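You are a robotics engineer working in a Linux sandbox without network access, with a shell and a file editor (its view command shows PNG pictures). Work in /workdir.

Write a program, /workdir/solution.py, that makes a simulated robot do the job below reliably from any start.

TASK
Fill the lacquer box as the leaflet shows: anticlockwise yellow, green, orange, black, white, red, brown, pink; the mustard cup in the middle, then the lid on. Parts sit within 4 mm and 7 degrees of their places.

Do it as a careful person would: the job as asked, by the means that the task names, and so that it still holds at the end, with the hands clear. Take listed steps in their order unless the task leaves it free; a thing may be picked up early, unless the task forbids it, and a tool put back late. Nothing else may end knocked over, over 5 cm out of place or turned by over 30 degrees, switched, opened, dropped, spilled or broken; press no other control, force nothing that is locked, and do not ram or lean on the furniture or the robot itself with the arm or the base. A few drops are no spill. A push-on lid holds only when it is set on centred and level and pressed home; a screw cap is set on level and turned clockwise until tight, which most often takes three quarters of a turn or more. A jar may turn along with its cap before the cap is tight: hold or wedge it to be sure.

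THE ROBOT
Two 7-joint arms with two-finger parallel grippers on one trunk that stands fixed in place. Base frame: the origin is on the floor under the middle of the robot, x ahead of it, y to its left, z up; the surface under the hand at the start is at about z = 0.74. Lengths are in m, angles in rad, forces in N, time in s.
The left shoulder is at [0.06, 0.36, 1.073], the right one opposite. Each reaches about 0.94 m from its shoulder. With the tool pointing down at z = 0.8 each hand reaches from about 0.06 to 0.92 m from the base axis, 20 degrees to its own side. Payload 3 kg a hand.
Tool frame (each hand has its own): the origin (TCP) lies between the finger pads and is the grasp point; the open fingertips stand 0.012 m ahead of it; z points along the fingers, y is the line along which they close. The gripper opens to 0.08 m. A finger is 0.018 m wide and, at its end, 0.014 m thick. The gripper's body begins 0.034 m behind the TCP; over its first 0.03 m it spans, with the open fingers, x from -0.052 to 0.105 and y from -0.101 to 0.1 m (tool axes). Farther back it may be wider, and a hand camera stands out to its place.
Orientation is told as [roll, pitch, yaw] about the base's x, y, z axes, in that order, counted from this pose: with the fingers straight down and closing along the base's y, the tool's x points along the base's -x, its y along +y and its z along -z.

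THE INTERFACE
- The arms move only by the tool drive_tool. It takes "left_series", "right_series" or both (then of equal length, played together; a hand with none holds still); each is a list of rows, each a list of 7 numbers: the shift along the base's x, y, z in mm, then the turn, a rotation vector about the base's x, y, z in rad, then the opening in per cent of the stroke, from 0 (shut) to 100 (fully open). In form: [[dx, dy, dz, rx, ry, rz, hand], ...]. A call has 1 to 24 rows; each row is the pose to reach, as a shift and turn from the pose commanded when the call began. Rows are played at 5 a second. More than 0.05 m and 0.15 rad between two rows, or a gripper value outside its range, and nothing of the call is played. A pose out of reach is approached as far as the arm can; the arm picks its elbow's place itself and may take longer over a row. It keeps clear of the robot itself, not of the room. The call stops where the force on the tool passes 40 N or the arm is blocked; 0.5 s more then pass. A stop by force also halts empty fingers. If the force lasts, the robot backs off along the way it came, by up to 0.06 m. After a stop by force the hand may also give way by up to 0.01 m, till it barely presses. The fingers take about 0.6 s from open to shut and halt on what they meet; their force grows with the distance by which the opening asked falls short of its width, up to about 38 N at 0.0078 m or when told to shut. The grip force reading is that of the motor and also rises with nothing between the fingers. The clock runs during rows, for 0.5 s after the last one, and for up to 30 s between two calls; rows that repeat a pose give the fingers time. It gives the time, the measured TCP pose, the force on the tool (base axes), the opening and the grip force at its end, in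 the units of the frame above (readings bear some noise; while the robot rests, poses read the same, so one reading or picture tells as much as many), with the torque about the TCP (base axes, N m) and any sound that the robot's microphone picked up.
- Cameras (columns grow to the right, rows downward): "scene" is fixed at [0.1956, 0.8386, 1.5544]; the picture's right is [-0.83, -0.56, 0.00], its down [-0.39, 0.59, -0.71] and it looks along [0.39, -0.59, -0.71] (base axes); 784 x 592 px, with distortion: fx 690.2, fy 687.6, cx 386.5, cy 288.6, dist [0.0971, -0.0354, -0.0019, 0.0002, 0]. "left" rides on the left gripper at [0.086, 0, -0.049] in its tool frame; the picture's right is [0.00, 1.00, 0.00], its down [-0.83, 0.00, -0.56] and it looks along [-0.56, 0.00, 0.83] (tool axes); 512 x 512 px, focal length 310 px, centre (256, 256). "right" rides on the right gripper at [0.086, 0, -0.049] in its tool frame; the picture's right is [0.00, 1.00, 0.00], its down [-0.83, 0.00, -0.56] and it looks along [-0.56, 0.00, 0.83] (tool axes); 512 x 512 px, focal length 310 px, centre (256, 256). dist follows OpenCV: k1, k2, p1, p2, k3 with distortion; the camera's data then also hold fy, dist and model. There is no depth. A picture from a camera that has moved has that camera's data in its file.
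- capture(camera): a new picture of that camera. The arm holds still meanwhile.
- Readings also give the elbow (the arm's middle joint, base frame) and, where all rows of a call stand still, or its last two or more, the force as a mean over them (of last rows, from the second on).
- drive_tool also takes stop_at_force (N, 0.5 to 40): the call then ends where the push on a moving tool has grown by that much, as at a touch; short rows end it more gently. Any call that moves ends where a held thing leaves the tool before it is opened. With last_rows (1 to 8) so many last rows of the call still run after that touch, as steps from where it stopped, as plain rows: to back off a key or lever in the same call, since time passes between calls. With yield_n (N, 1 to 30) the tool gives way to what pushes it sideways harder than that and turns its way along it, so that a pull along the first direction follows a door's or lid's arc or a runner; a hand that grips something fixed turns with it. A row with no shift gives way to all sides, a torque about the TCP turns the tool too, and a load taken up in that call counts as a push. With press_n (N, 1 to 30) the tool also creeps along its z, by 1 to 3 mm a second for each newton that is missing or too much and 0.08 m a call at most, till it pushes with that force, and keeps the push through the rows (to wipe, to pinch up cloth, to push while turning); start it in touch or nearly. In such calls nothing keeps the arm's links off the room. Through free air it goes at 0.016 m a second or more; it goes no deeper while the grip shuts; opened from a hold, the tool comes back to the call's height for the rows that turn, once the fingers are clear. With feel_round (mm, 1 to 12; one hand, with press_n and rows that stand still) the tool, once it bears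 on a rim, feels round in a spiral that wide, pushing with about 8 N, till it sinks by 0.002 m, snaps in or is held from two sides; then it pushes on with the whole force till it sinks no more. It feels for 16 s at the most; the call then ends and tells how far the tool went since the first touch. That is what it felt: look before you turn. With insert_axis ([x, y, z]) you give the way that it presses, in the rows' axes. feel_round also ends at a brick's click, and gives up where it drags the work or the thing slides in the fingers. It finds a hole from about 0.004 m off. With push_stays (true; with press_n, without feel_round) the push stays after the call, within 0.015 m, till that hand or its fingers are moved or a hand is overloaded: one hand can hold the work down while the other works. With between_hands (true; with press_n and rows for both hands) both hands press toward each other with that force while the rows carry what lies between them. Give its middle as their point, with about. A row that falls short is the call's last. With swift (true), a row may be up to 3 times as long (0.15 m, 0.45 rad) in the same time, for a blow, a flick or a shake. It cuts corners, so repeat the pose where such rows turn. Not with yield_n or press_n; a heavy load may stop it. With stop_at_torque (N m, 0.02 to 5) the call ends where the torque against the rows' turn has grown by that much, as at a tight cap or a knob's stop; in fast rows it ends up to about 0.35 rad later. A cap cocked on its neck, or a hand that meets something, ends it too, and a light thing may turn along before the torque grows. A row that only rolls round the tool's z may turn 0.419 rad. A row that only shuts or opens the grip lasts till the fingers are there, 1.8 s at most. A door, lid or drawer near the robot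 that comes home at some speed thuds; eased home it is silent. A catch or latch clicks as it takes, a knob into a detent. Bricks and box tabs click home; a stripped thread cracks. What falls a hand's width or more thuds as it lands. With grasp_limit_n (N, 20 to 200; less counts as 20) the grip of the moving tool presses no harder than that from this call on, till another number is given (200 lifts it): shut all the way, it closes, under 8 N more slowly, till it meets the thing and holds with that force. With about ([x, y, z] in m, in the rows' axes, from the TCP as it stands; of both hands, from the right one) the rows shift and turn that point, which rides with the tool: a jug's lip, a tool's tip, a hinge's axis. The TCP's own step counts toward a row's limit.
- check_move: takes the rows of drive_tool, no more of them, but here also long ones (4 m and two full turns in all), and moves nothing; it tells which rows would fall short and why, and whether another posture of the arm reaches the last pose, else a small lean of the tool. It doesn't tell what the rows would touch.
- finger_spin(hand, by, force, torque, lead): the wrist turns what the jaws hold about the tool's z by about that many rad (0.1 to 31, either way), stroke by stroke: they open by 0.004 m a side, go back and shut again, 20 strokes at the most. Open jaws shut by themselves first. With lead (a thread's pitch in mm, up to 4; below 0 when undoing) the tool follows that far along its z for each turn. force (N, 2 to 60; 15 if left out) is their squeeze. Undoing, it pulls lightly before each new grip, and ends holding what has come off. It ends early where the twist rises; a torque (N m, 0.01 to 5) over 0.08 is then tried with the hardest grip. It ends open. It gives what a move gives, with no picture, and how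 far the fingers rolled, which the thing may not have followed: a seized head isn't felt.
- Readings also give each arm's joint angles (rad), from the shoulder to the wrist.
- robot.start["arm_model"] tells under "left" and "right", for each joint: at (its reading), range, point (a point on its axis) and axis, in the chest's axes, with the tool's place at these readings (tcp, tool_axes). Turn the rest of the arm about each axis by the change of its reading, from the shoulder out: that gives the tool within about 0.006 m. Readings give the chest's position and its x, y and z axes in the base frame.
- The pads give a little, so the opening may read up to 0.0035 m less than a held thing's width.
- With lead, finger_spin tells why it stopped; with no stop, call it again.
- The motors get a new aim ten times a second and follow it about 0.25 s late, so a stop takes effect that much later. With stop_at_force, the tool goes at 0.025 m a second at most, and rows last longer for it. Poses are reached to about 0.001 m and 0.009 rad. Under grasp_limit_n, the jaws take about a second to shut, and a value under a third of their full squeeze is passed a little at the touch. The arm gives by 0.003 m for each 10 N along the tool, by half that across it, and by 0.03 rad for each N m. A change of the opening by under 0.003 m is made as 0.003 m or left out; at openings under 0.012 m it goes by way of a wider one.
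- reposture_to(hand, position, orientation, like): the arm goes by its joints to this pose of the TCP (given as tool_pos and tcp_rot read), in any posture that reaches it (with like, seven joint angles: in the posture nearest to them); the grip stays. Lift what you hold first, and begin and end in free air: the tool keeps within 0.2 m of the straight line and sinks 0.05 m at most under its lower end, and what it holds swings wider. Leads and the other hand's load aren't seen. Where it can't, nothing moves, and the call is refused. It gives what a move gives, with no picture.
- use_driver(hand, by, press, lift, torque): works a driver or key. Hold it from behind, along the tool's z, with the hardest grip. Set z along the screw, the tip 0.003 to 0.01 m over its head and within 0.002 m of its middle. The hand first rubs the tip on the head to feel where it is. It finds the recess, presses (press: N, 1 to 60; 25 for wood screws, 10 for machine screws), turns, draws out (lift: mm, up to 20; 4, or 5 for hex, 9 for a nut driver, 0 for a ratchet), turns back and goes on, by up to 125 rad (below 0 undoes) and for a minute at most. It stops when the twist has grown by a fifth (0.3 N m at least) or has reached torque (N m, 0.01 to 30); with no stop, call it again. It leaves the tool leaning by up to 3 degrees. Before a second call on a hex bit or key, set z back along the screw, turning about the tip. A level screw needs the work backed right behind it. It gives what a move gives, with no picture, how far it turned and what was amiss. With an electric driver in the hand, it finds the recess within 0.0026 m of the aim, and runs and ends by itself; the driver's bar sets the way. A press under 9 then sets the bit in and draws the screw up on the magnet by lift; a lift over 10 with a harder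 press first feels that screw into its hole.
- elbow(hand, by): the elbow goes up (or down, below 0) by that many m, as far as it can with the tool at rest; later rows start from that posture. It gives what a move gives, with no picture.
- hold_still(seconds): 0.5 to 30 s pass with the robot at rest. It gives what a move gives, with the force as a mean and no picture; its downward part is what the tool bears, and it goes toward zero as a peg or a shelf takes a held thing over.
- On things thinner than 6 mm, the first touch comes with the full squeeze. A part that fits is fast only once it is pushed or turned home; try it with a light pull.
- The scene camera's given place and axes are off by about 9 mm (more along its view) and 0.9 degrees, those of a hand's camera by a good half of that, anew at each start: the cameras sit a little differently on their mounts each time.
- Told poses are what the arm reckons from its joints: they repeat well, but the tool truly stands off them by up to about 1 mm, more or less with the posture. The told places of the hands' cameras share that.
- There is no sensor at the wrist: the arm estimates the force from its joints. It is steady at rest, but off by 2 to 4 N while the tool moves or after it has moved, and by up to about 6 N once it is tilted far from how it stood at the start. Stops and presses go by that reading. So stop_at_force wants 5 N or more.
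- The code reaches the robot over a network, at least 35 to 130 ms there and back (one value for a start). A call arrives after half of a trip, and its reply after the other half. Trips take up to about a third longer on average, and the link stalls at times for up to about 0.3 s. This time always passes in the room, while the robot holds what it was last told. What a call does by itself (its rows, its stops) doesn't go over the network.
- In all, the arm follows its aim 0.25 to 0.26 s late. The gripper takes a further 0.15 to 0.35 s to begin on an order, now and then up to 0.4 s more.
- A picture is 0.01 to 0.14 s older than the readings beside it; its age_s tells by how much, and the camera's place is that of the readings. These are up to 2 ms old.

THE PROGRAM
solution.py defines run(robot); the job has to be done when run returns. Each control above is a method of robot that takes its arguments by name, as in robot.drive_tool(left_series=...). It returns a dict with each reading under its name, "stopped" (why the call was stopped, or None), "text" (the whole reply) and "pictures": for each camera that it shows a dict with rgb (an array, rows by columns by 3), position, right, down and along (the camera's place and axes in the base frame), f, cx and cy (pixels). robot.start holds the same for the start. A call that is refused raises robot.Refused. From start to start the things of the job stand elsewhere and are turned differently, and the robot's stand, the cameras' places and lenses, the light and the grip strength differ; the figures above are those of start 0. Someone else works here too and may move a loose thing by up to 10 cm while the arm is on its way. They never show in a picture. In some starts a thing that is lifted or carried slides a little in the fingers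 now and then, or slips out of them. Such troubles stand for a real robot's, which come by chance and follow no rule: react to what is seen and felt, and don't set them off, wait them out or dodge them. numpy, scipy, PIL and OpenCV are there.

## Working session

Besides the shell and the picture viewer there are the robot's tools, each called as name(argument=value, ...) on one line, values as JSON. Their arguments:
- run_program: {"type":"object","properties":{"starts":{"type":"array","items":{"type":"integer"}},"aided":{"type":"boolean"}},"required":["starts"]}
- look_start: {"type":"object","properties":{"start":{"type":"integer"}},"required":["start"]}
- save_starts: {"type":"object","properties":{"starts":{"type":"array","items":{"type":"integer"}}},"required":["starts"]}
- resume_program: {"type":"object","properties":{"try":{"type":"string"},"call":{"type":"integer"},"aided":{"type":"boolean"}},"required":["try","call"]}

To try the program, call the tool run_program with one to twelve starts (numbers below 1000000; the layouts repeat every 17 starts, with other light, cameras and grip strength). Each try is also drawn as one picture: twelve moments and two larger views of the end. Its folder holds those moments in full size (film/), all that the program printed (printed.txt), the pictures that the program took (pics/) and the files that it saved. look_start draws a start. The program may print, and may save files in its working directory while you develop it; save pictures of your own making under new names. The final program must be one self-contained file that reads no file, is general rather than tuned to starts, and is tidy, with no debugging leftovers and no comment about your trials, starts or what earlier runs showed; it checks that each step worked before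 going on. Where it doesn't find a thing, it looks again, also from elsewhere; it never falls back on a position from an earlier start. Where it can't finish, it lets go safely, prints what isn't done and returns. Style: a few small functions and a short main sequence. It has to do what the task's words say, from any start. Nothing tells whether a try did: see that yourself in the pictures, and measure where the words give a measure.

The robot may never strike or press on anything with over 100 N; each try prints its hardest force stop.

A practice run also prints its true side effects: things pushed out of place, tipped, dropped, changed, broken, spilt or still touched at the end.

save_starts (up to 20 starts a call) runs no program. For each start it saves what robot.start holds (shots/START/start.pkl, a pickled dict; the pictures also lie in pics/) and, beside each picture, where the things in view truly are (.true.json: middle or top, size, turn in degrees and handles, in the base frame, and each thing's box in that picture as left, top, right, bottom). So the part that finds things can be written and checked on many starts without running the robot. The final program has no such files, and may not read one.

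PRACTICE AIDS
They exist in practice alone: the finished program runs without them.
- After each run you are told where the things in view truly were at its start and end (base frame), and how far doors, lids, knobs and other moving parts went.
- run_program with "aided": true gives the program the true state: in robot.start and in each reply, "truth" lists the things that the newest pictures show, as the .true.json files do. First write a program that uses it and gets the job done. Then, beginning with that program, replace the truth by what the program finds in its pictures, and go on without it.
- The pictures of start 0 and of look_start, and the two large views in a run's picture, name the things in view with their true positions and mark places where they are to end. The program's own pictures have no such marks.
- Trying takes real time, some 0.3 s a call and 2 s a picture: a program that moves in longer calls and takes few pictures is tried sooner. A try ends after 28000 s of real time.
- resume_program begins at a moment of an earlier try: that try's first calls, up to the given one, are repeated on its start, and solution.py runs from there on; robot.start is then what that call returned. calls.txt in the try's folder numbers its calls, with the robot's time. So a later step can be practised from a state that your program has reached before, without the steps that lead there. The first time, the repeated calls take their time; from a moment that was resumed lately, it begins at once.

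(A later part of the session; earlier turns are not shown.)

```bash
cd /workdir && cat src/b_wfallen.py src/c_arm.py
```

```text
# ---------------------------------------------------------------- things that have fallen

class Evidence:
    """What a view shows of a dish or the cup in any attitude: edges in eight directions, plain white, and food."""

    def __init__(self, view, others):
        self.view = view
        image = cv2.GaussianBlur(view.image, (0, 0), 1)
        gx, gy = (cv2.Sobel(image, -1, *axis, scale=1 / 8) for axis in ((1, 0), (0, 1)))
        u, v = np.meshgrid(*[np.arange(-6, 7)] * 2)
        edges = []
        for angle in np.arange(8) * np.pi / 8:
            c, s = float(np.cos(angle)), float(np.sin(angle))
            line = np.exp(-((u * c + v * s) / 5) ** 2 - (v * c - u * s) ** 2)
            edges.append(norm(cv2.filter2D(gy * c - gx * s, -1, line / line.sum()), axis=-1))
        self.edges = (edges / (cv2.dilate(np.max(edges, 0), np.ones((5, 5))) + NF * np.median(edges) + N0)) ** 2
        self.cover, rims = np.where(view.free, 0, 9).astype(np.float32), [np.ones((1, 3))]
        for shape, pose in others:
            corners = shape.corners()
            if shape is not BOX:
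                hull = cv2.convexHull(view.pixels(pose, corners).clip(-2000, 2000).astype(np.int32))
                top = apply(pose, corners)[:, 2].max() + 5 * MM
                self.cover = np.maximum(self.cover, cv2.fillConvexPoly(0 * self.cover, hull, top))
            if shape in (DISH, CUP):
                rim = along(shape.ring(1.4 * MM, shape.height), 3 * MM)[0]
                rims.append(sample(view.image, view.pixels(pose, rim))[view.shows(pose, rim)])
        self.cover = cv2.dilate(self.cover, np.ones((5, 5)))
        shade = np.log((image + 0.02) / (np.median(np.concatenate(rims), 0) + 0.02))
        tint = norm(shade - shade.mean(-1, keepdims=True), axis=-1)
        rough = cv2.medianBlur(norm([gx, gy], axis=(0, 3)), 5) / (image.mean(-1) + 0.1)
        food = np.tanh((rough / RG) ** 2 + (tint / 0.3) ** 4)
        self.faces = [(1 - food) / (1 + (tint / TI) ** 2) * (shade.mean(-1) > -0.7), 2 * food - 1]

    def scores(self, shape, poses, radius):
        """How well each pose agrees, allowing for a miss by `radius` pixels."""
        edges = [cv2.GaussianBlur(cv2.dilate(edge, np.ones((2 * radius + 1,) * 2)), (0, 0), radius / 2 + 0.5)
                 for edge in self.edges]
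        maps = np.array([edge - BGW * cv2.blur(edge, (41, 41)) for edge in edges] + self.faces, np.float32)
        return np.concatenate([self.agreement(maps, shape, part) for part in np.array_split(poses, len(poses) // 2000 + 1)])

    def agreement(self, maps, shape, poses):
        n, seen = len(shape.normals), inv(self.view.camera) @ poses
        rows = np.concatenate([self.view.lens @ seen[:, :3], poses[:, 2:3]], 1).astype(np.float32).transpose(1, 0, 2)

        def place(points):
            u, v, depth, height = rows @ np.c_[points, np.ones(len(points))].T.astype(np.float32)
            return u / np.maximum(depth, MM), v / np.maximum(depth, MM), height

        def look_up(layer, points, hidden):
            u, v, height = place(points)
            u, v = ((pixel + 0.5).clip(0, maps.shape[-1] - 1).astype(int) for pixel in (u, v))
            return np.where(height > self.cover[v, u], maps[layer, v, u], hidden)

        eye = -np.einsum("nij,ni->nj", seen[:, :3, :3], seen[:, :3, 3])
        facing = (eye @ shape.planes[:, :3].T + shape.planes[:, 3]) / norm(eye, axis=1, keepdims=True)
        side, top, bottom = np.split(np.sign(facing), [n, n + 1], 1)
        upper, lower, foot = shape.ring(0, shape.height), shape.ring(0, 4.2 * MM), shape.ring(FI * MM, 0)
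        a, b = np.r_[upper, lower, foot, np.stack([upper[:, 0], lower[:, 0]], 1)].transpose(1, 0, 2)
        du, dv, _ = np.subtract(place(b), place(a))
        direction = (np.arctan2(dv, du) * (8 / np.pi) + 16.5).astype(int) % 8
        bevel = np.sign(4.2 * facing[:, :n] + FI * facing[:, n + 1:])
        fronts = np.c_[side + top, side + bevel, bevel + bottom, side + np.roll(side, 1, 1)]
        weights = np.where(fronts == 0, 1, (fronts > 0) * np.repeat([1, IW / 2, IW / 2, IW * (shape is DISH)], n)) * np.hypot(du, dv) ** 0.5
        edges = np.mean([look_up(direction, a + t * (b - a), NEU) for t in (0.2, 0.5, 0.8)], 0)
        inside = [ring[:, 0] * [0.5, 0.5, 1] for ring in (upper, lower)]
        whites = np.c_[look_up(8, (upper + lower).mean(1) / 2, 0.2), look_up(8, inside[1], 0.2).mean(1)]
        areas = np.maximum(np.delete(facing, n, 1), 0) * np.r_[[4 / n] * n, 2]
        foods = np.array([look_up(9, points, 0).mean(1) for points in inside]) * facing[:, n:].T.clip(0, 0.4)
        return ((edges * weights).sum(1) / weights.sum(1) + WW * (whites * areas).sum(1) / (areas.sum(1) + 0.3)
                + FW * (foods[0] - foods[1]))


def any_attitude(views, shape, spot, others):
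    """The likeliest pose near a spot, lying on any face or leaning, and its score. Bred from a wide scatter."""
    random, evidence, n = np.random.default_rng(SEED), [Evidence(view, others) for view in views], len(shape.normals)
    count = COUNT * 4 // n
    resting = Rotation.concatenate([Rotation.align_vectors([[0, 0, -1]], [down])[0] for down in shape.planes[:, :3]])
    turns = (Rotation.from_rotvec(np.outer(random.uniform(0, 2 * np.pi, count), [0, 0, 1]))
             * resting[random.choice(n + 2, count, p=np.r_[[4 / n] * n, 1, 1] / 6)])
    middles = [*spot, BOARD + 0.033] + random.uniform(-1, 1, (count, 3)) * [SPAN, SPAN, 0.027]
    for radius, count, scatter in FR:
        poses = np.tile(np.eye(4), (len(middles), 1, 1))
        poses[:, :3, :3], poses[:, :3, 3] = turns.as_matrix(), middles + turns.apply([0, 0, -shape.height / 2])
        room = np.min([middles[:, 2] - TABLE - 0.01] + [
            other.distance(apply(inv(pose), middles)) - (other is not BOX) * 0.01 for other, pose in others], 0)
        scores = np.mean([shown.scores(shape, poses, radius) for shown in evidence], 0) - (room < 0)
        if BAN is not None: scores -= norm(middles-BAN,axis=1)<0.04
        parents = np.resize(np.argsort(-scores)[:count // KP], count)
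        steps = random.normal(size=(count, 6)) * scatter * (np.arange(count) >= count // KP)[:, None]
        middles, turns = middles[parents] + steps[:, :3] * MM, Rotation.from_rotvec(steps[:, 3:] / 30) * turns[parents]
    return poses[scores.argmax()], scores.max()

SEED=0;BAN=None;NF=1.5;N0=0.0015;RG=0.03;FW=0.3;COUNT=200000;SPAN=0.14;BGW=0.7;NEU=0.1;KP=20;TI=0.05;WW=0.3;IW=0.4;FI=3;FZ=2
FR=[(6,40000,5),(5,20000,4),(4,10000,3),(3,10000,2),(2,6000,1.5),(1,4000,1),(1,2000,.5),(0,1000,.3),(0,20,0)]


# ---------------------------------------------------------------- arms

DOWN = np.diag([-1.0, 1, -1, 1])
OPEN = 0.08


class Trouble(Exception):
    """The job cannot go on."""


def hand_at(x, y, z, yaw=0.0, pitch=0.0):
    return shift(x, y, z) @ turn(z=yaw) @ turn(y=pitch) @ DOWN


def backed_off(tool, by):
    """The tool raised along the faces of its pads."""
    way = [0, 0, 1] - tool[2, 1] * tool[:3, 1]
    return shift(*by * way / norm(way)) @ tool


@lru_cache
def hand_points(opening):
    """Points on the fingers, the gripper's body, its camera and the wrist, in the tool's frame."""
    fingers = [(x, y, z) for x in (-9.5, 0, 9.5) for y, z in
               ((0, 11), (14.3, 11), (0, 0), (15, -5), (20, -13), (25, -20), (32, -32))]
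    body = [(x, y, z) for z in (-34, -70) for x in range(-52, 109, 16) for y in np.linspace(-101, 101, 13)
            if abs(x + 4) < 40 or abs(y) < 40]
    wrist = [(60 * np.cos(a), 60 * np.sin(a), z) for z in (-110, -160, -210) for a in OCTAGON * DEG]
    return np.r_[both_fingers(np.array(fingers) * MM, opening), np.array(body + wrist) * MM]


class Arm:
    def __init__(self, robot, side):
        self.robot, self.side, self.sign = robot, side, 1 if side == "left" else -1
        self.shoulder = np.array([0.06, 0.36 * self.sign, 1.073])
        self.rest = hand_at(0.42, 0.45 * self.sign, 1.0)
        self.mount, self.opening = CAMERA, OPEN
        self.read(robot.start)

    def read(self, reply):
        self.tool = shift(*reply[self.side + "_tool_pos"])
        self.tool[:3, :3] = Rotation.from_euler("xyz", reply[self.side + "_tcp_rot"]).as_matrix() @ DOWN[:3, :3]
        self.gap = reply[self.side + "_finger_gap"]

    def mid_yaw(self, tool):
        """The hand's yaw at which its last joint is in the middle of its range."""
        x, y, _ = tool[:3, 3] - self.shoulder
        return np.arctan2(y, x) - self.sign * np.pi / 4

    def coordinates(self, tool):
        """A pose as its position, its lean about x and y, and the yaw that the wrist can get to."""
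        level = tool @ DOWN
        axis = np.array([-level[1, 2], level[0, 2]])
        lean = axis * tilt(level) / max(norm(axis), 1e-9)
        return np.r_[tool[:3, 3], lean, self.mid_yaw(tool) + wrap(heading(level) - self.mid_yaw(tool))]

    def reaches(self, tool):
        back = self.shoulder - tool[:3, 3] + 0.207 * tool[:3, 2]
        up = back @ tool[:3, 2]
        stretch = np.hypot(up, norm(back - up * tool[:3, 2]) - 0.088)
        return 0.25 < stretch < 0.712 and abs(wrap(heading(tool @ DOWN) - self.mid_yaw(tool))) < 2.6

    def path(self, start, *waypoints, stride=0.04):
        poses = [start]
        for waypoint in waypoints:
            a, b = self.coordinates(poses[-1]), self.coordinates(waypoint)
            count = int(max(norm((b - a)[:3]) / stride, norm((b - a)[3:]) / 0.13)) + 1
            poses += [shift(*c[:3]) @ turn(*c[3:5]) @ turn(z=c[5]) @ DOWN for c in np.linspace(a, b, count + 1)[1:]]
        return poses

    def drive(self, rows, **options):
        rows = [[*map(float, row), self.opening / OPEN * 100] for row in rows]
        reply = self.robot.drive_tool(**{self.side + "_series": rows}, **options)
        self.read(reply)
        return not reply["stopped"]

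    def move(self, *waypoints, stride=0.04, **options):
        """Go through the waypoints. Tells whether the hand got to the last one unhindered."""
        poses = self.path(self.tool, *waypoints, stride=stride)
        for k in range(0, len(poses) - 1, 23):
            rows = [np.r_[(pose - poses[k])[:3, 3] / MM, rotvec(pose @ inv(poses[k]))] for pose in poses[k + 1:k + 24]]
            if not self.drive(rows + rows[-1:], **options):
                self.jaws(self.opening)
                return False
        off = inv(self.tool) @ waypoints[-1]
        return norm(off[:3, 3]) < 4 * MM and norm(rotvec(off)) < 3 * DEG

    def feel(self, *waypoints, force=8):
        """Move slowly, stopping at a touch."""
        return self.move(*waypoints, stride=3 * MM, stop_at_force=force)

    def jaws(self, opening):
        self.opening = opening
        self.drive(np.zeros((4, 6)))

    def view(self):
        picture = self.robot.capture(camera=self.side)["pictures"][self.side]
        return View(picture, self.tool[:3, 3], self.mount, self.gap)

    def holds(self):
        return self.opening == 0 and self.gap > 0.02

    def calibrate(self):
        """Find how the camera sits on the hand, from its view of the fingers. Gives those views."""
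        for x, y in (0.42, 0.22), (0.45, 0.38), (0.5, 0.05):
            self.move(hand_at(x, y * self.sign, 0.97, pitch=0.45))
            views = []
            for opening in 0.028, OPEN:
                self.jaws(opening)
                views.append(self.view())
            self.mount, agree = mount_from_fingers(views)
            if agree > 0.5:
                return views
        raise Trouble(f"the {self.side} camera does not show the fingers clearly")


# tool: the tool's pose on the thing. held: the thing's pose in the shut hand. rest: its pose on a spot, when let go.
Grip = namedtuple("Grip", "cost tool opening held rest")


@lru_cache
def grips(shape):
    """Ways to take a shape that stands about upright, plainest first."""
    if shape is DISH:
        height, openings = 30, [(72, 0), (63, 0.5), (80, 0.3)]
        yaws = [(side, off, abs(off) / 10) for side in (0, 180) for off in (0, -10, 10, -20, 20)]
        yaws += [(90, 0, 6), (270, 0, 6)]
        offsets, leans = [0, -6, 6, -12, 12], range(-42, 43, 6)
    elif shape is CUP:
        height, openings, offsets, leans = 46, [(72, 0), (63, 0.5)], [0], range(-36, 37, 6)
        yaws = [(side, 0, 0) for side in range(0, 360, 15)]
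    else:
        height, openings, offsets, leans = 70, [(60, 0)], [0], [0]
        yaws = [(side, 0, 0) for side in range(0, 360, 45)]
    found = []
    for (side, off, cost), x, lean in product(yaws, offsets, leans):
        square = turn(z=side * DEG) @ shift(x * MM, 0, height * MM) @ turn(y=lean * DEG) @ DOWN
        cost += (x / 7) ** 2 + abs(lean) / 8
        found += [Grip(cost + extra, turn(z=off * DEG) @ square, opening * MM, inv(square), np.eye(4))
                  for opening, extra in openings]
    return sorted(found, key=lambda grip: grip.cost)


@lru_cache
def righting_grips(shape):
    """Ways to take a fallen dish or cup, each leaving it as nearly upright as the table lets the hand turn it."""
    if shape is DISH:
        yaws = [(side, off, abs(off) / 15) for side in (0, 180) for off in (0, -11, 11, -22, 22)]
        yaws, offsets = yaws + [(90, 0, 3), (270, 0, 3)], range(-14, 15, 7)
    else:
        yaws, offsets = [(side, 0, 0) for side in range(0, 360, 15)], [0]
    found = []
    for (side, off, cost), x, share, lean in product(yaws, offsets, (0.3, 0.5, 0.7), [*range(-170, -49, 10), *range(50, 171, 10)]):
        frame = turn(z=side * DEG)
        square = frame @ shift(x * MM, 0, share * shape.height) @ turn(y=lean * DEG) @ DOWN
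        for slope in range(max(abs(lean) - 55, 0), 100, 5):
            rest = frame @ turn(y=-np.sign(lean) * slope * DEG) @ frame.T
            rest = raised(rest, -apply(rest, shape.corners())[:, 2].min())
            if apply(rest @ square, hand_points(OPEN))[:, 2].min() > 0.011:
                cost += (x / 14) ** 2 + abs(share - 0.5) * 2 + slope / 15
                found += [Grip(cost + extra, turn(z=off * DEG) @ square, opening, inv(square), rest)
                          for opening, extra in ((OPEN, 0), (0.066, 0.7))]
                break
    return sorted(found, key=lambda grip: grip.cost)
```

```bash
cd /workdir && cat src/d_scene.py src/e_job.py
```

```text
# ---------------------------------------------------------------- what stands where

LOOSE = np.array([7 * MM, 7 * MM, 6 * MM, 0.15, 0.15, 0.1])
LEVEL = np.array([7 * MM, 7 * MM, 0.8 * MM, 0.003, 0.003, 0.08])
FALLEN = 45 * DEG
PINCHED = np.array([3 * MM, 0.7 * MM, 4 * MM, 0.025, 0.08, 0.025])


def upright(pose, z):
    return shift(*pose[:2, 3], z) @ turn(z=heading(pose))


def coloured_as(name, view, pose, others):
    shape = SHAPES[name]
    return shape not in (DISH, CUP) or food(view, shape, pose, others) in (("yellow", "orange") if shape is CUP else [name])


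def candidates(view, shape):
    """Rough poses at which that shape may stand in a view."""
    eye, ahead = view.camera[:3, 3], view.camera[:3, 2]
    x, y, _ = eye + ahead * (BOARD + DISH.height - eye[2]) / min(ahead[2], -0.5)
    if shape is LEAFLET:
        frames = [shift(foot, eye[1], TABLE) @ turn(y=-60 * DEG) @ shift(0.153, 0, -shape.height)
                  for foot in np.arange(0.75, 1.05, 0.006)]
        return search(view, shape, frames, 0.15, 2, 4 * MM)
    yaws = {DISH: range(0, 360, 6), CUP: [0]}.get(shape, range(-21, 24, 3))
    frames = [shift(x, y, BOARD - (3 * MM if shape in (DISH, CUP) else 0)) @ turn(z=yaw * DEG) for yaw in yaws]
    span = min(1.1 * (eye[2] - BOARD), 0.3)
    return search(view, shape, frames, span, *{DISH: (14, 2 * MM), CUP: (5, 2 * MM)}.get(shape, (2, 3 * MM)))


class Scene:
    """The things' poses as last seen. `missing` names those that are yet to be found, or found again."""

    def __init__(self):
        self.poses, self.missing = {}, set(SHAPES)

    def others(self, *names):
        return [(SHAPES[name], pose) for name, pose in self.poses.items() if name not in (*names, *self.missing)]

    def note(self, name, pose):
        """Keep a thing's new pose. What sits in the box goes along with it."""
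        if name == "box" and name in self.poses:
            pose = pose @ turn(z=wrap(heading(pose) - heading(self.poses[name]), BOX.period) - heading(pose) + heading(self.poses[name]))
            for part in [part for part in STEPS if self.seated(part)]:
                self.poses[part] = pose @ inv(self.poses[name]) @ self.poses[part]
        self.poses[name] = pose
        self.missing.discard(name)

    def measure(self, view, shape, guess, others):
        """The best fit near a guess. Standing level is preferred, where that fits about as well."""
        if shape in (BOX, LEAFLET):
            return fit(view, shape, upright(guess, BOARD) if shape is BOX else guess, LEVEL, others)
        free = fit(view, shape, guess, LOOSE * [1, 1, 1, *[0.3 if shape is LID else 1] * 3], others)
        boxed = "box" in self.poses and apart(guess, self.poses["box"]) < 0.1
        floors = [seat("lid" if shape is LID else "cup", self.poses["box"])[2, 3]] if boxed else [TABLE, BOARD]
        level = max((fit(view, shape, upright(guess, z), LEVEL, others) for z in floors), key=lambda found: found.score)
        return level if level.score > free.score - 0.04 else free

    def discover(self, view, names):
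        """Search a whole view for the missing ones among these things."""
        for shape in dict.fromkeys(SHAPES[name] for name in names if name in self.missing):
            for score, guess in candidates(view, shape):
                wanted = [name for name in names if name in self.missing and SHAPES[name] is shape]
                if wanted and score > (0.28 if shape is DISH else 0.35):
                    others = [] if shape is LID else self.others()
                    found = self.measure(view, shape, guess, others)
                    agree, shown = {BOX: (0.75, 0.2 if "box" in self.poses else 0.5), LID: (0.65, 0.5), LEAFLET: (0.6, 0.5)}.get(shape, (0.8, 0.65))
                    for name in wanted:
                        if found.agree > agree and found.shown > shown and coloured_as(name, view, found.pose, others):
                            self.note(name, found.pose)

    def discover_fallen(self, views, spot, names):
        """Search several views of a spot for a missing dish or cup, however it lies."""
        for shape in DISH, CUP:
            wanted = [name for name in names if name in self.missing and SHAPES[name] is shape]
            if not wanted:
                continue
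            pose, score = any_attitude(views, shape, spot, self.others())
            if tilt(pose) > FALLEN and score > 0.52:
                self.note(wanted[0], pose)
            for view in views if tilt(pose) <= FALLEN else []:
                found = self.measure(view, shape, pose, self.others())
                for name in wanted:
                    if name in self.missing and found.agree > 0.75 and coloured_as(name, view, found.pose, self.others()):
                        self.note(name, found.pose)

    def refresh(self, view, name, held=(), least=0.25):
        """Measure a thing anew. Tells whether it was seen; it goes missing if its place shows without it."""
        if tilt(self.poses[name]) > FALLEN and name != "leaflet":
            return False
        others = [] if name == "lid" else self.others(name) + list(held)
        found = self.measure(view, SHAPES[name], self.poses[name], others)
        if found.shown > least and found.agree > 0.62 and coloured_as(name, view, found.pose, others):
            self.note(name, found.pose)
            return True
        if found.shown > 0.7 and found.agree < 0.6:
            self.missing.add(name)
        return False

    def clearance(self, points, *but):
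        """How far the points are from the board and from all things but those named."""
        middle = points.mean(0)
        return min([points[:, 2].min() - BOARD + 5 * MM] + [
            shape.distance(apply(inv(pose), points)).min() for shape, pose in self.others(*but)
            if norm(pose[:3, 3] - middle) < 0.22 + 1.5 * shape.distances.max()])

    def seated(self, name):
        if name in self.missing:
            return False
        shape, off = SHAPES[name], inv(seat(name, self.poses["box"])) @ self.poses[name]
        heights = apply(off, shape.ring(0, 0)[:, 0])[:, 2]
        return (norm(apply(off, [0, 0, shape.height / 2])[:2]) < 3.8 * MM and np.abs(heights).max() < 4 * MM
                and abs(wrap(heading(off), shape.period)) < 6 * DEG)


# ---------------------------------------------------------------- the job

Plan = namedtuple("Plan", "name arm grip spot")  # spot: where it is set aside; None to set it in its place
CRUISE = 0.875
SURVEY = [(0.7, 0.2), (0.66, 0.47), *product((0.6, 0.78, 0.41), (0.02, -0.2)), *product((0.45, 0.8), (0.25, 0.5))]


class Job:
    def __init__(self, robot):
        self.left, self.right = Arm(robot, "left"), Arm(robot, "right")
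        self.scene, self.failed, self.spots = Scene(), [], []

    # ---- moving about

    def travel(self, arm, goal, height=CRUISE):
        """Up, across and down to the goal, round the leaflet, with the other arm out of the way."""
        if goal is not arm.rest:
            self.park(self.right if arm is self.left else self.left)
        start, end = (raised(pose, max(height - pose[2, 3], 0)) for pose in (arm.tool, goal))
        routes = [[start, end, goal]] + [[start, shift(-back) @ start, shift(-back) @ end, end, goal] for back in (0.08, 0.16)]
        for route in routes:
            if "leaflet" in self.scene.missing or all(
                    LEAFLET.distance(apply(inv(self.scene.poses["leaflet"]) @ pose, hand_points(OPEN))).min() > 0.01
                    for pose in arm.path(arm.tool, *route[:-1])[3:]):
                break
        return arm.move(*route)

    def park(self, arm):
        if apart(arm.tool, arm.rest) > 0.02 and not any(self.travel(arm, arm.rest) for _ in range(3)):
            raise Trouble(f"the {arm.side} arm is blocked")

    def look_at(self, arm, x, y, yaw=0.0, height=0.27, slant=0.2):
        """A view from above with that spot in it, more slanted where the arm needs it."""
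        for slant in np.arange(slant, 0.9, 0.1):
            tool = hand_at(0, 0, 0, yaw, 0.596 - slant)
            ray = (tool @ CAMERA @ turn(x=0.14))[:3, 2]
            tool[:3, 3] = [x, y, BOARD] + ray * height / ray[2] - (tool @ CAMERA)[:3, 3]
            if arm.reaches(tool) and self.scene.clearance(apply(tool, hand_points(OPEN))) > 0.02:
                break
        arm.opening = OPEN
        self.travel(arm, tool)
        return arm.view()

    # ---- finding things

    def prepare(self):
        """Calibrate the cameras, and find the box and the leaflet."""
        scene, left = self.scene, self.left
        for arm in left, self.right:
            arm.move(arm.rest)
        self.right.calibrate()
        self.right.move(self.right.rest)
        finger_views = left.calibrate()
        for _ in range(3):
            self.find(["box"])
            views = [self.look_at(left, *scene.poses["box"][:2, 3], yaw, 0.24) for yaw in (-2.0, 0.0)]
            mount, box, agree = mount_from_box(finger_views, views, left.mount, upright(scene.poses["box"], BOARD))
            if agree > 0.7:
                left.mount, scene.poses["box"] = mount, box
                break
            scene.missing.add("box")
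        x, y, _ = scene.poses["box"][:3, 3]
        self.spots = [shift(x - back, side, TABLE) for back in (0.26, 0.31) for side in np.arange(-0.12, 0.4, 0.04)]
        for back, side in (0.1, 0), (0.15, -0.1), (0.15, 0.1), (0.2, 0):
            self.travel(left, hand_at(x - back, y + side, 0.98, pitch=-0.6))
            scene.discover(left.view(), ["leaflet"])
            if "leaflet" not in scene.missing:
                return
        raise Trouble("the leaflet is not to be found")

    def look_for(self, names, spot, yaws):
        """Search a spot for the missing ones among these things, from as many of these sides as it takes."""
        scene, (x, y), views = self.scene, spot, []
        for yaw in yaws:
            if not scene.missing.isdisjoint(names):
                arm = self.left if y > 0.1 else self.right
                views.append(self.look_at(arm, x, y, yaw, 0.33 if y > 0.35 else 0.27, 0.5 if yaw else 0.2))
                scene.discover(views[-1], names)
        if len(views) > 1:
            scene.discover_fallen(views, spot, names)

    def find(self, names=SHAPES):
        """Look for the missing things: first where they last were, then all over the table."""
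        scene = self.scene
        lost = [scene.poses[name][:2, 3] for name in names if name in scene.missing and name in scene.poses]
        for spots, yaws in (lost, (0, 0.8, -0.8)), (SURVEY, [0]), (lost + SURVEY, (-1.4, -0.4, 0.6)):
            for spot in spots:
                self.look_for(names, spot, yaws)
        if not scene.missing.isdisjoint(names):
            raise Trouble("not found: " + ", ".join(scene.missing.intersection(names)))

    def box_is_filled(self):
        """Look the box over. What does not show in its place goes missing."""
        scene, doubtful = self.scene, ["box"] + STEPS[:-1]
        for yaw in 0.0, -0.8, 0.8:
            view = self.look_at(self.left, *scene.poses["box"][:2, 3], yaw, 0.2, 0.55)
            doubtful = [name for name in doubtful if not (scene.refresh(view, name, least=0.1) and (name == "box" or scene.seated(name)))]
            if not doubtful:
                return True
        scene.missing.update(doubtful)
        return False

    # ---- planning

    def room(self, arm, name, pose, tool, opening, held=False):
        """The hand's clearance at a grip on a thing at `pose` and on the way there; 0 if out of reach."""
        tools = [backed_off(pose @ tool, up) for up in (0, 0.012, 0.03, 0.07)]
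        if not (arm.reaches(tools[0]) and arm.reaches(tools[-1])):
            return 0.0
        but = [name] if held or name == "lid" else []
        return min(self.scene.clearance(apply(tool, hand_points(opening)), *but) for tool in tools)

    def place_for(self, name, held):
        """The part's place, turned (if it is round or eight-sided) to suit the left hand."""
        place, period = seat(name, self.scene.poses["box"]), SHAPES[name].period
        return place @ turn(z=period * np.round(-heading(place @ inv(held) @ DOWN) / period))

    def fits_in(self, name, held):
        return self.room(self.left, name, self.place_for(name, held), inv(held), 0.062, True) > 1 * MM

    def free_spot(self, name, arm, grip):
        """A pose on the table before the box where this hand can leave a thing, and the left can take it."""
        scene, tool = self.scene, inv(grip.held)
        square = [plain for plain in grips(SHAPES[name]) if plain.cost == 0]
        for spot in sorted(self.spots, key=lambda spot: apart(spot, scene.poses[name]) + apart(spot, scene.poses["box"])):
            if name == "lid" or min(other.distance(apply(inv(pose) @ spot, [0, 0, 0.02])) for other, pose in scene.others(name)) < 0.085:
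                continue
            for yaw in sorted(np.arange(-180, 180, 30) * DEG, key=abs):
                pose = spot @ turn(z=yaw - heading(grip.rest @ tool @ DOWN))
                if self.room(arm, name, pose @ grip.rest, tool, OPEN, True) > 5 * MM and any(
                        self.room(self.left, name, pose, plain.tool, plain.opening, True) > 8 * MM for plain in square):
                    return pose @ grip.rest
        return None

    def plan(self, name, aside):
        """The best way to move a thing: straight to its place if the left hand can, else to a free spot."""
        pose, best, least = self.scene.poses[name], None, np.inf
        fallen = tilt(pose) > FALLEN
        for grip, arm in product((righting_grips if fallen else grips)(SHAPES[name]), (self.left, self.right)):
            tool = pose @ grip.tool
            if grip.cost >= least:
                break
            if tilt(tool @ DOWN) > 60 * DEG or tilt(grip.rest) > max(tilt(pose) - FALLEN, FALLEN):
                continue
            room = self.room(arm, name, pose, grip.tool, grip.opening)
            cost = grip.cost + 5 * max(1 - room / 0.007, 0) + 0.1 * abs(arm.coordinates(tool)[5] - arm.coordinates(arm.tool)[5])
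            cost += fallen * 3 * tilt(tool @ DOWN) + 1.5 * sum(norm(inv(tool) @ old - np.eye(4)) < 0.1 for old in self.failed)
            if room < 1.5 * MM or cost >= least:
                continue
            if not (aside or fallen) and arm is self.left and grip.cost < 2.5 and self.fits_in(name, grip.held):
                best, least = Plan(name, arm, grip, None), cost
            elif cost + 3 < least and (spot := self.free_spot(name, arm, grip)) is not None:
                best, least = Plan(name, arm, grip, spot), cost + 3
        return best

    def next_move(self, name):
        """A plan for that thing, or for a neighbour that is in its way."""
        poses = self.scene.poses
        neighbours = sorted(set(STEPS[:-1]) - {name}, key=lambda other: apart(poses[other], poses[name]))
        for other in [name] + neighbours[:3]:
            if plan := self.plan(other, aside=other != name):
                return plan
        raise Trouble(f"no way to take {name}")

    # ---- taking and setting down

    def approach(self, plan):
        """Close in on the thing, measuring it and its neighbours on the way. Tells whether the jaws are round it."""
        (name, arm, grip, _), scene = plan, self.scene
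        arm.opening, was_seated = grip.opening, scene.seated(name)
        for up in 0.085, 0.035:
            goal = backed_off(scene.poses[name] @ grip.tool, up)
            if not (self.travel(arm, goal) if up > 0.05 else arm.move(goal)):
                return False
            view = arm.view()
            if tilt(scene.poses[name]) <= FALLEN and not scene.refresh(view, name):
                scene.missing.add(name)
            for other in STEPS[:-1] if up > 0.05 else []:
                if other != name and not scene.seated(other) and apart(scene.poses[other], scene.poses[name]) < 0.13:
                    scene.refresh(view, other, least=0.6)
            if scene.missing or scene.seated(name) > was_seated or self.room(arm, name, scene.poses[name], grip.tool, grip.opening) < 1 * MM:
                return False
        return arm.feel(*(backed_off(scene.poses[name] @ grip.tool, up) for up in (0.02, 0)))

    def held_pose(self, arm, name, view, *guesses):
        """Measure how the thing sits in the fingers, if they are at its top; None if it is not there."""
        shape = SHAPES[name]
        if not arm.holds():
            return None
        if tilt(DOWN @ guesses[0]) > FALLEN:
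            return guesses[0]
        askew = shape is DISH and abs(arm.gap - 0.0547) > 1 * MM
        others = [] if shape is LID else self.scene.others(name)
        found = max((fit(view, shape, view.tool @ held, LOOSE / 2 if askew else PINCHED, others, view.tool) for held in guesses),
                    key=lambda found: found.score)
        return inv(view.tool) @ found.pose if found.agree > 0.55 else None

    def lower(self, arm, held, goal):
        """Lower the held thing till it touches. Gives the height over its goal at which it does."""
        height = (arm.tool @ held)[2, 3] - goal[2, 3]
        arm.feel(*(raised(goal, up) @ inv(held) for up in (max(height - 5 * MM, 0), -1.5 * MM)), force=14)
        return (arm.tool @ held)[2, 3] - goal[2, 3]

    def hover(self, arm, name, held, goal):
        """Carry the held thing to above its goal, no higher than it takes to clear what lies on the way."""
        shape = SHAPES[name]
        rings = along(np.r_[shape.ring(0, 0), shape.ring(0, shape.height)], 0.015)[0]
        points = np.r_[apply(held, rings), hand_points(0.06)]
        for lift in np.arange(0.03, 0.13, 0.004):
            end = raised(goal, lift) @ inv(held)
            across = arm.path(raised(arm.tool, end[2, 3] - arm.tool[2, 3]), end, stride=0.015)
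            if all(self.scene.clearance(apply(pose, points)) > 0.01 for pose in across):
                break
        return self.travel(arm, end, end[2, 3])

    def box_shows(self, view, name, held, closely):
        """Measure the box anew, and if in doubt what sits in it. Tells whether all is where it should be."""
        scene, hiding = self.scene, [] if name == "lid" else [(SHAPES[name], view.tool @ held)]
        parts = [part for part in STEPS if scene.seated(part)]
        seen = [scene.refresh(view, "box", hiding, 0.1)]
        if closely or not seen[0]:
            seen += [scene.refresh(view, part, hiding, 0.4) for part in parts]
        if not any(seen):
            scene.missing.add("box")
        return "box" not in scene.missing and all(scene.seated(part) for part in parts)

    def deliver(self, plan, held):
        """Bring the held thing over its goal and lower it there. Gives its pose in the hand, and whether it is down."""
        (name, arm, _, spot), blocked = plan, False
        for _ in range(4):
            arrived = self.hover(arm, name, held, self.place_for(name, held) if spot is None else spot)
            view = arm.view()
            if (measured := self.held_pose(arm, name, view, held)) is None:
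                break
            held = measured
            if not arrived:
                continue
            if spot is not None:
                blocked = self.lower(arm, held, spot) > 12 * MM
            elif self.box_shows(view, name, held, closely=blocked):
                blocked = self.lower(arm, held, self.place_for(name, held)) > 3 * MM
            else:
                break
            if not blocked:
                return held, True
        return held, False

    def let_go(self, arm, name, held):
        """Open the jaws (only a little round a thing that stands level), draw back, and see how it stands."""
        scene, pose = self.scene, arm.tool @ held
        scene.poses[name] = pose
        arm.jaws(OPEN if tilt(pose) > 10 * DEG else min(arm.gap + 0.01, OPEN) if arm.holds() else 0.06)
        arm.move(*(backed_off(arm.tool, up) for up in (0.03, 0.085)))
        if not scene.refresh(arm.view(), name):
            scene.missing.add(name)

    def carry_out(self, plan):
        """Take a thing and set it down as planned; failing that, put it back where it was."""
        (name, arm, grip, _), scene = plan, self.scene
        tried = scene.poses[name] @ grip.tool
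        if not self.approach(plan):
            return self.failed.append(tried)
        arm.jaws(0)
        view = arm.view()
        held = self.held_pose(arm, name, view, grip.held, inv(view.tool) @ scene.poses[name])
        if held is None:
            self.failed.append(tried)
            return self.let_go(arm, name, grip.held)
        origin = view.tool @ held
        scene.missing.add(name)
        held, down = self.deliver(plan, held)
        if not down and arm.holds():
            self.failed.append(tried)
            self.hover(arm, name, held, origin)
            if arm.holds():
                self.lower(arm, held, origin)
        slipped = not (down or arm.holds())
        self.let_go(arm, name, held)
        if slipped and name in scene.missing:  # it fell a little way back from where the hand stopped
            back = (origin - scene.poses[name])[:2, 3]
            scene.poses[name] = shift(*back * min(1, 0.07 / (norm(back) + MM))) @ scene.poses[name]

    def work(self):
        for _ in range(36):
            self.find()
            name = next((name for name in STEPS if not self.scene.seated(name)), None)
            if name is None:
                return
            if name != "lid" or apart(self.scene.poses["lid"], self.scene.poses["box"]) < 0.1 or self.box_is_filled():
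                self.carry_out(self.next_move(name))
        raise Trouble("too many attempts")


def run(robot):
    job = Job(robot)
    try:
        job.prepare()
        job.work()
    except (Trouble, robot.Refused) as trouble:
        print(f"{trouble}; not in place:", ", ".join(name for name in STEPS if not job.scene.seated(name)))
    for arm in job.left, job.right:
        job.travel(arm, arm.rest)
```

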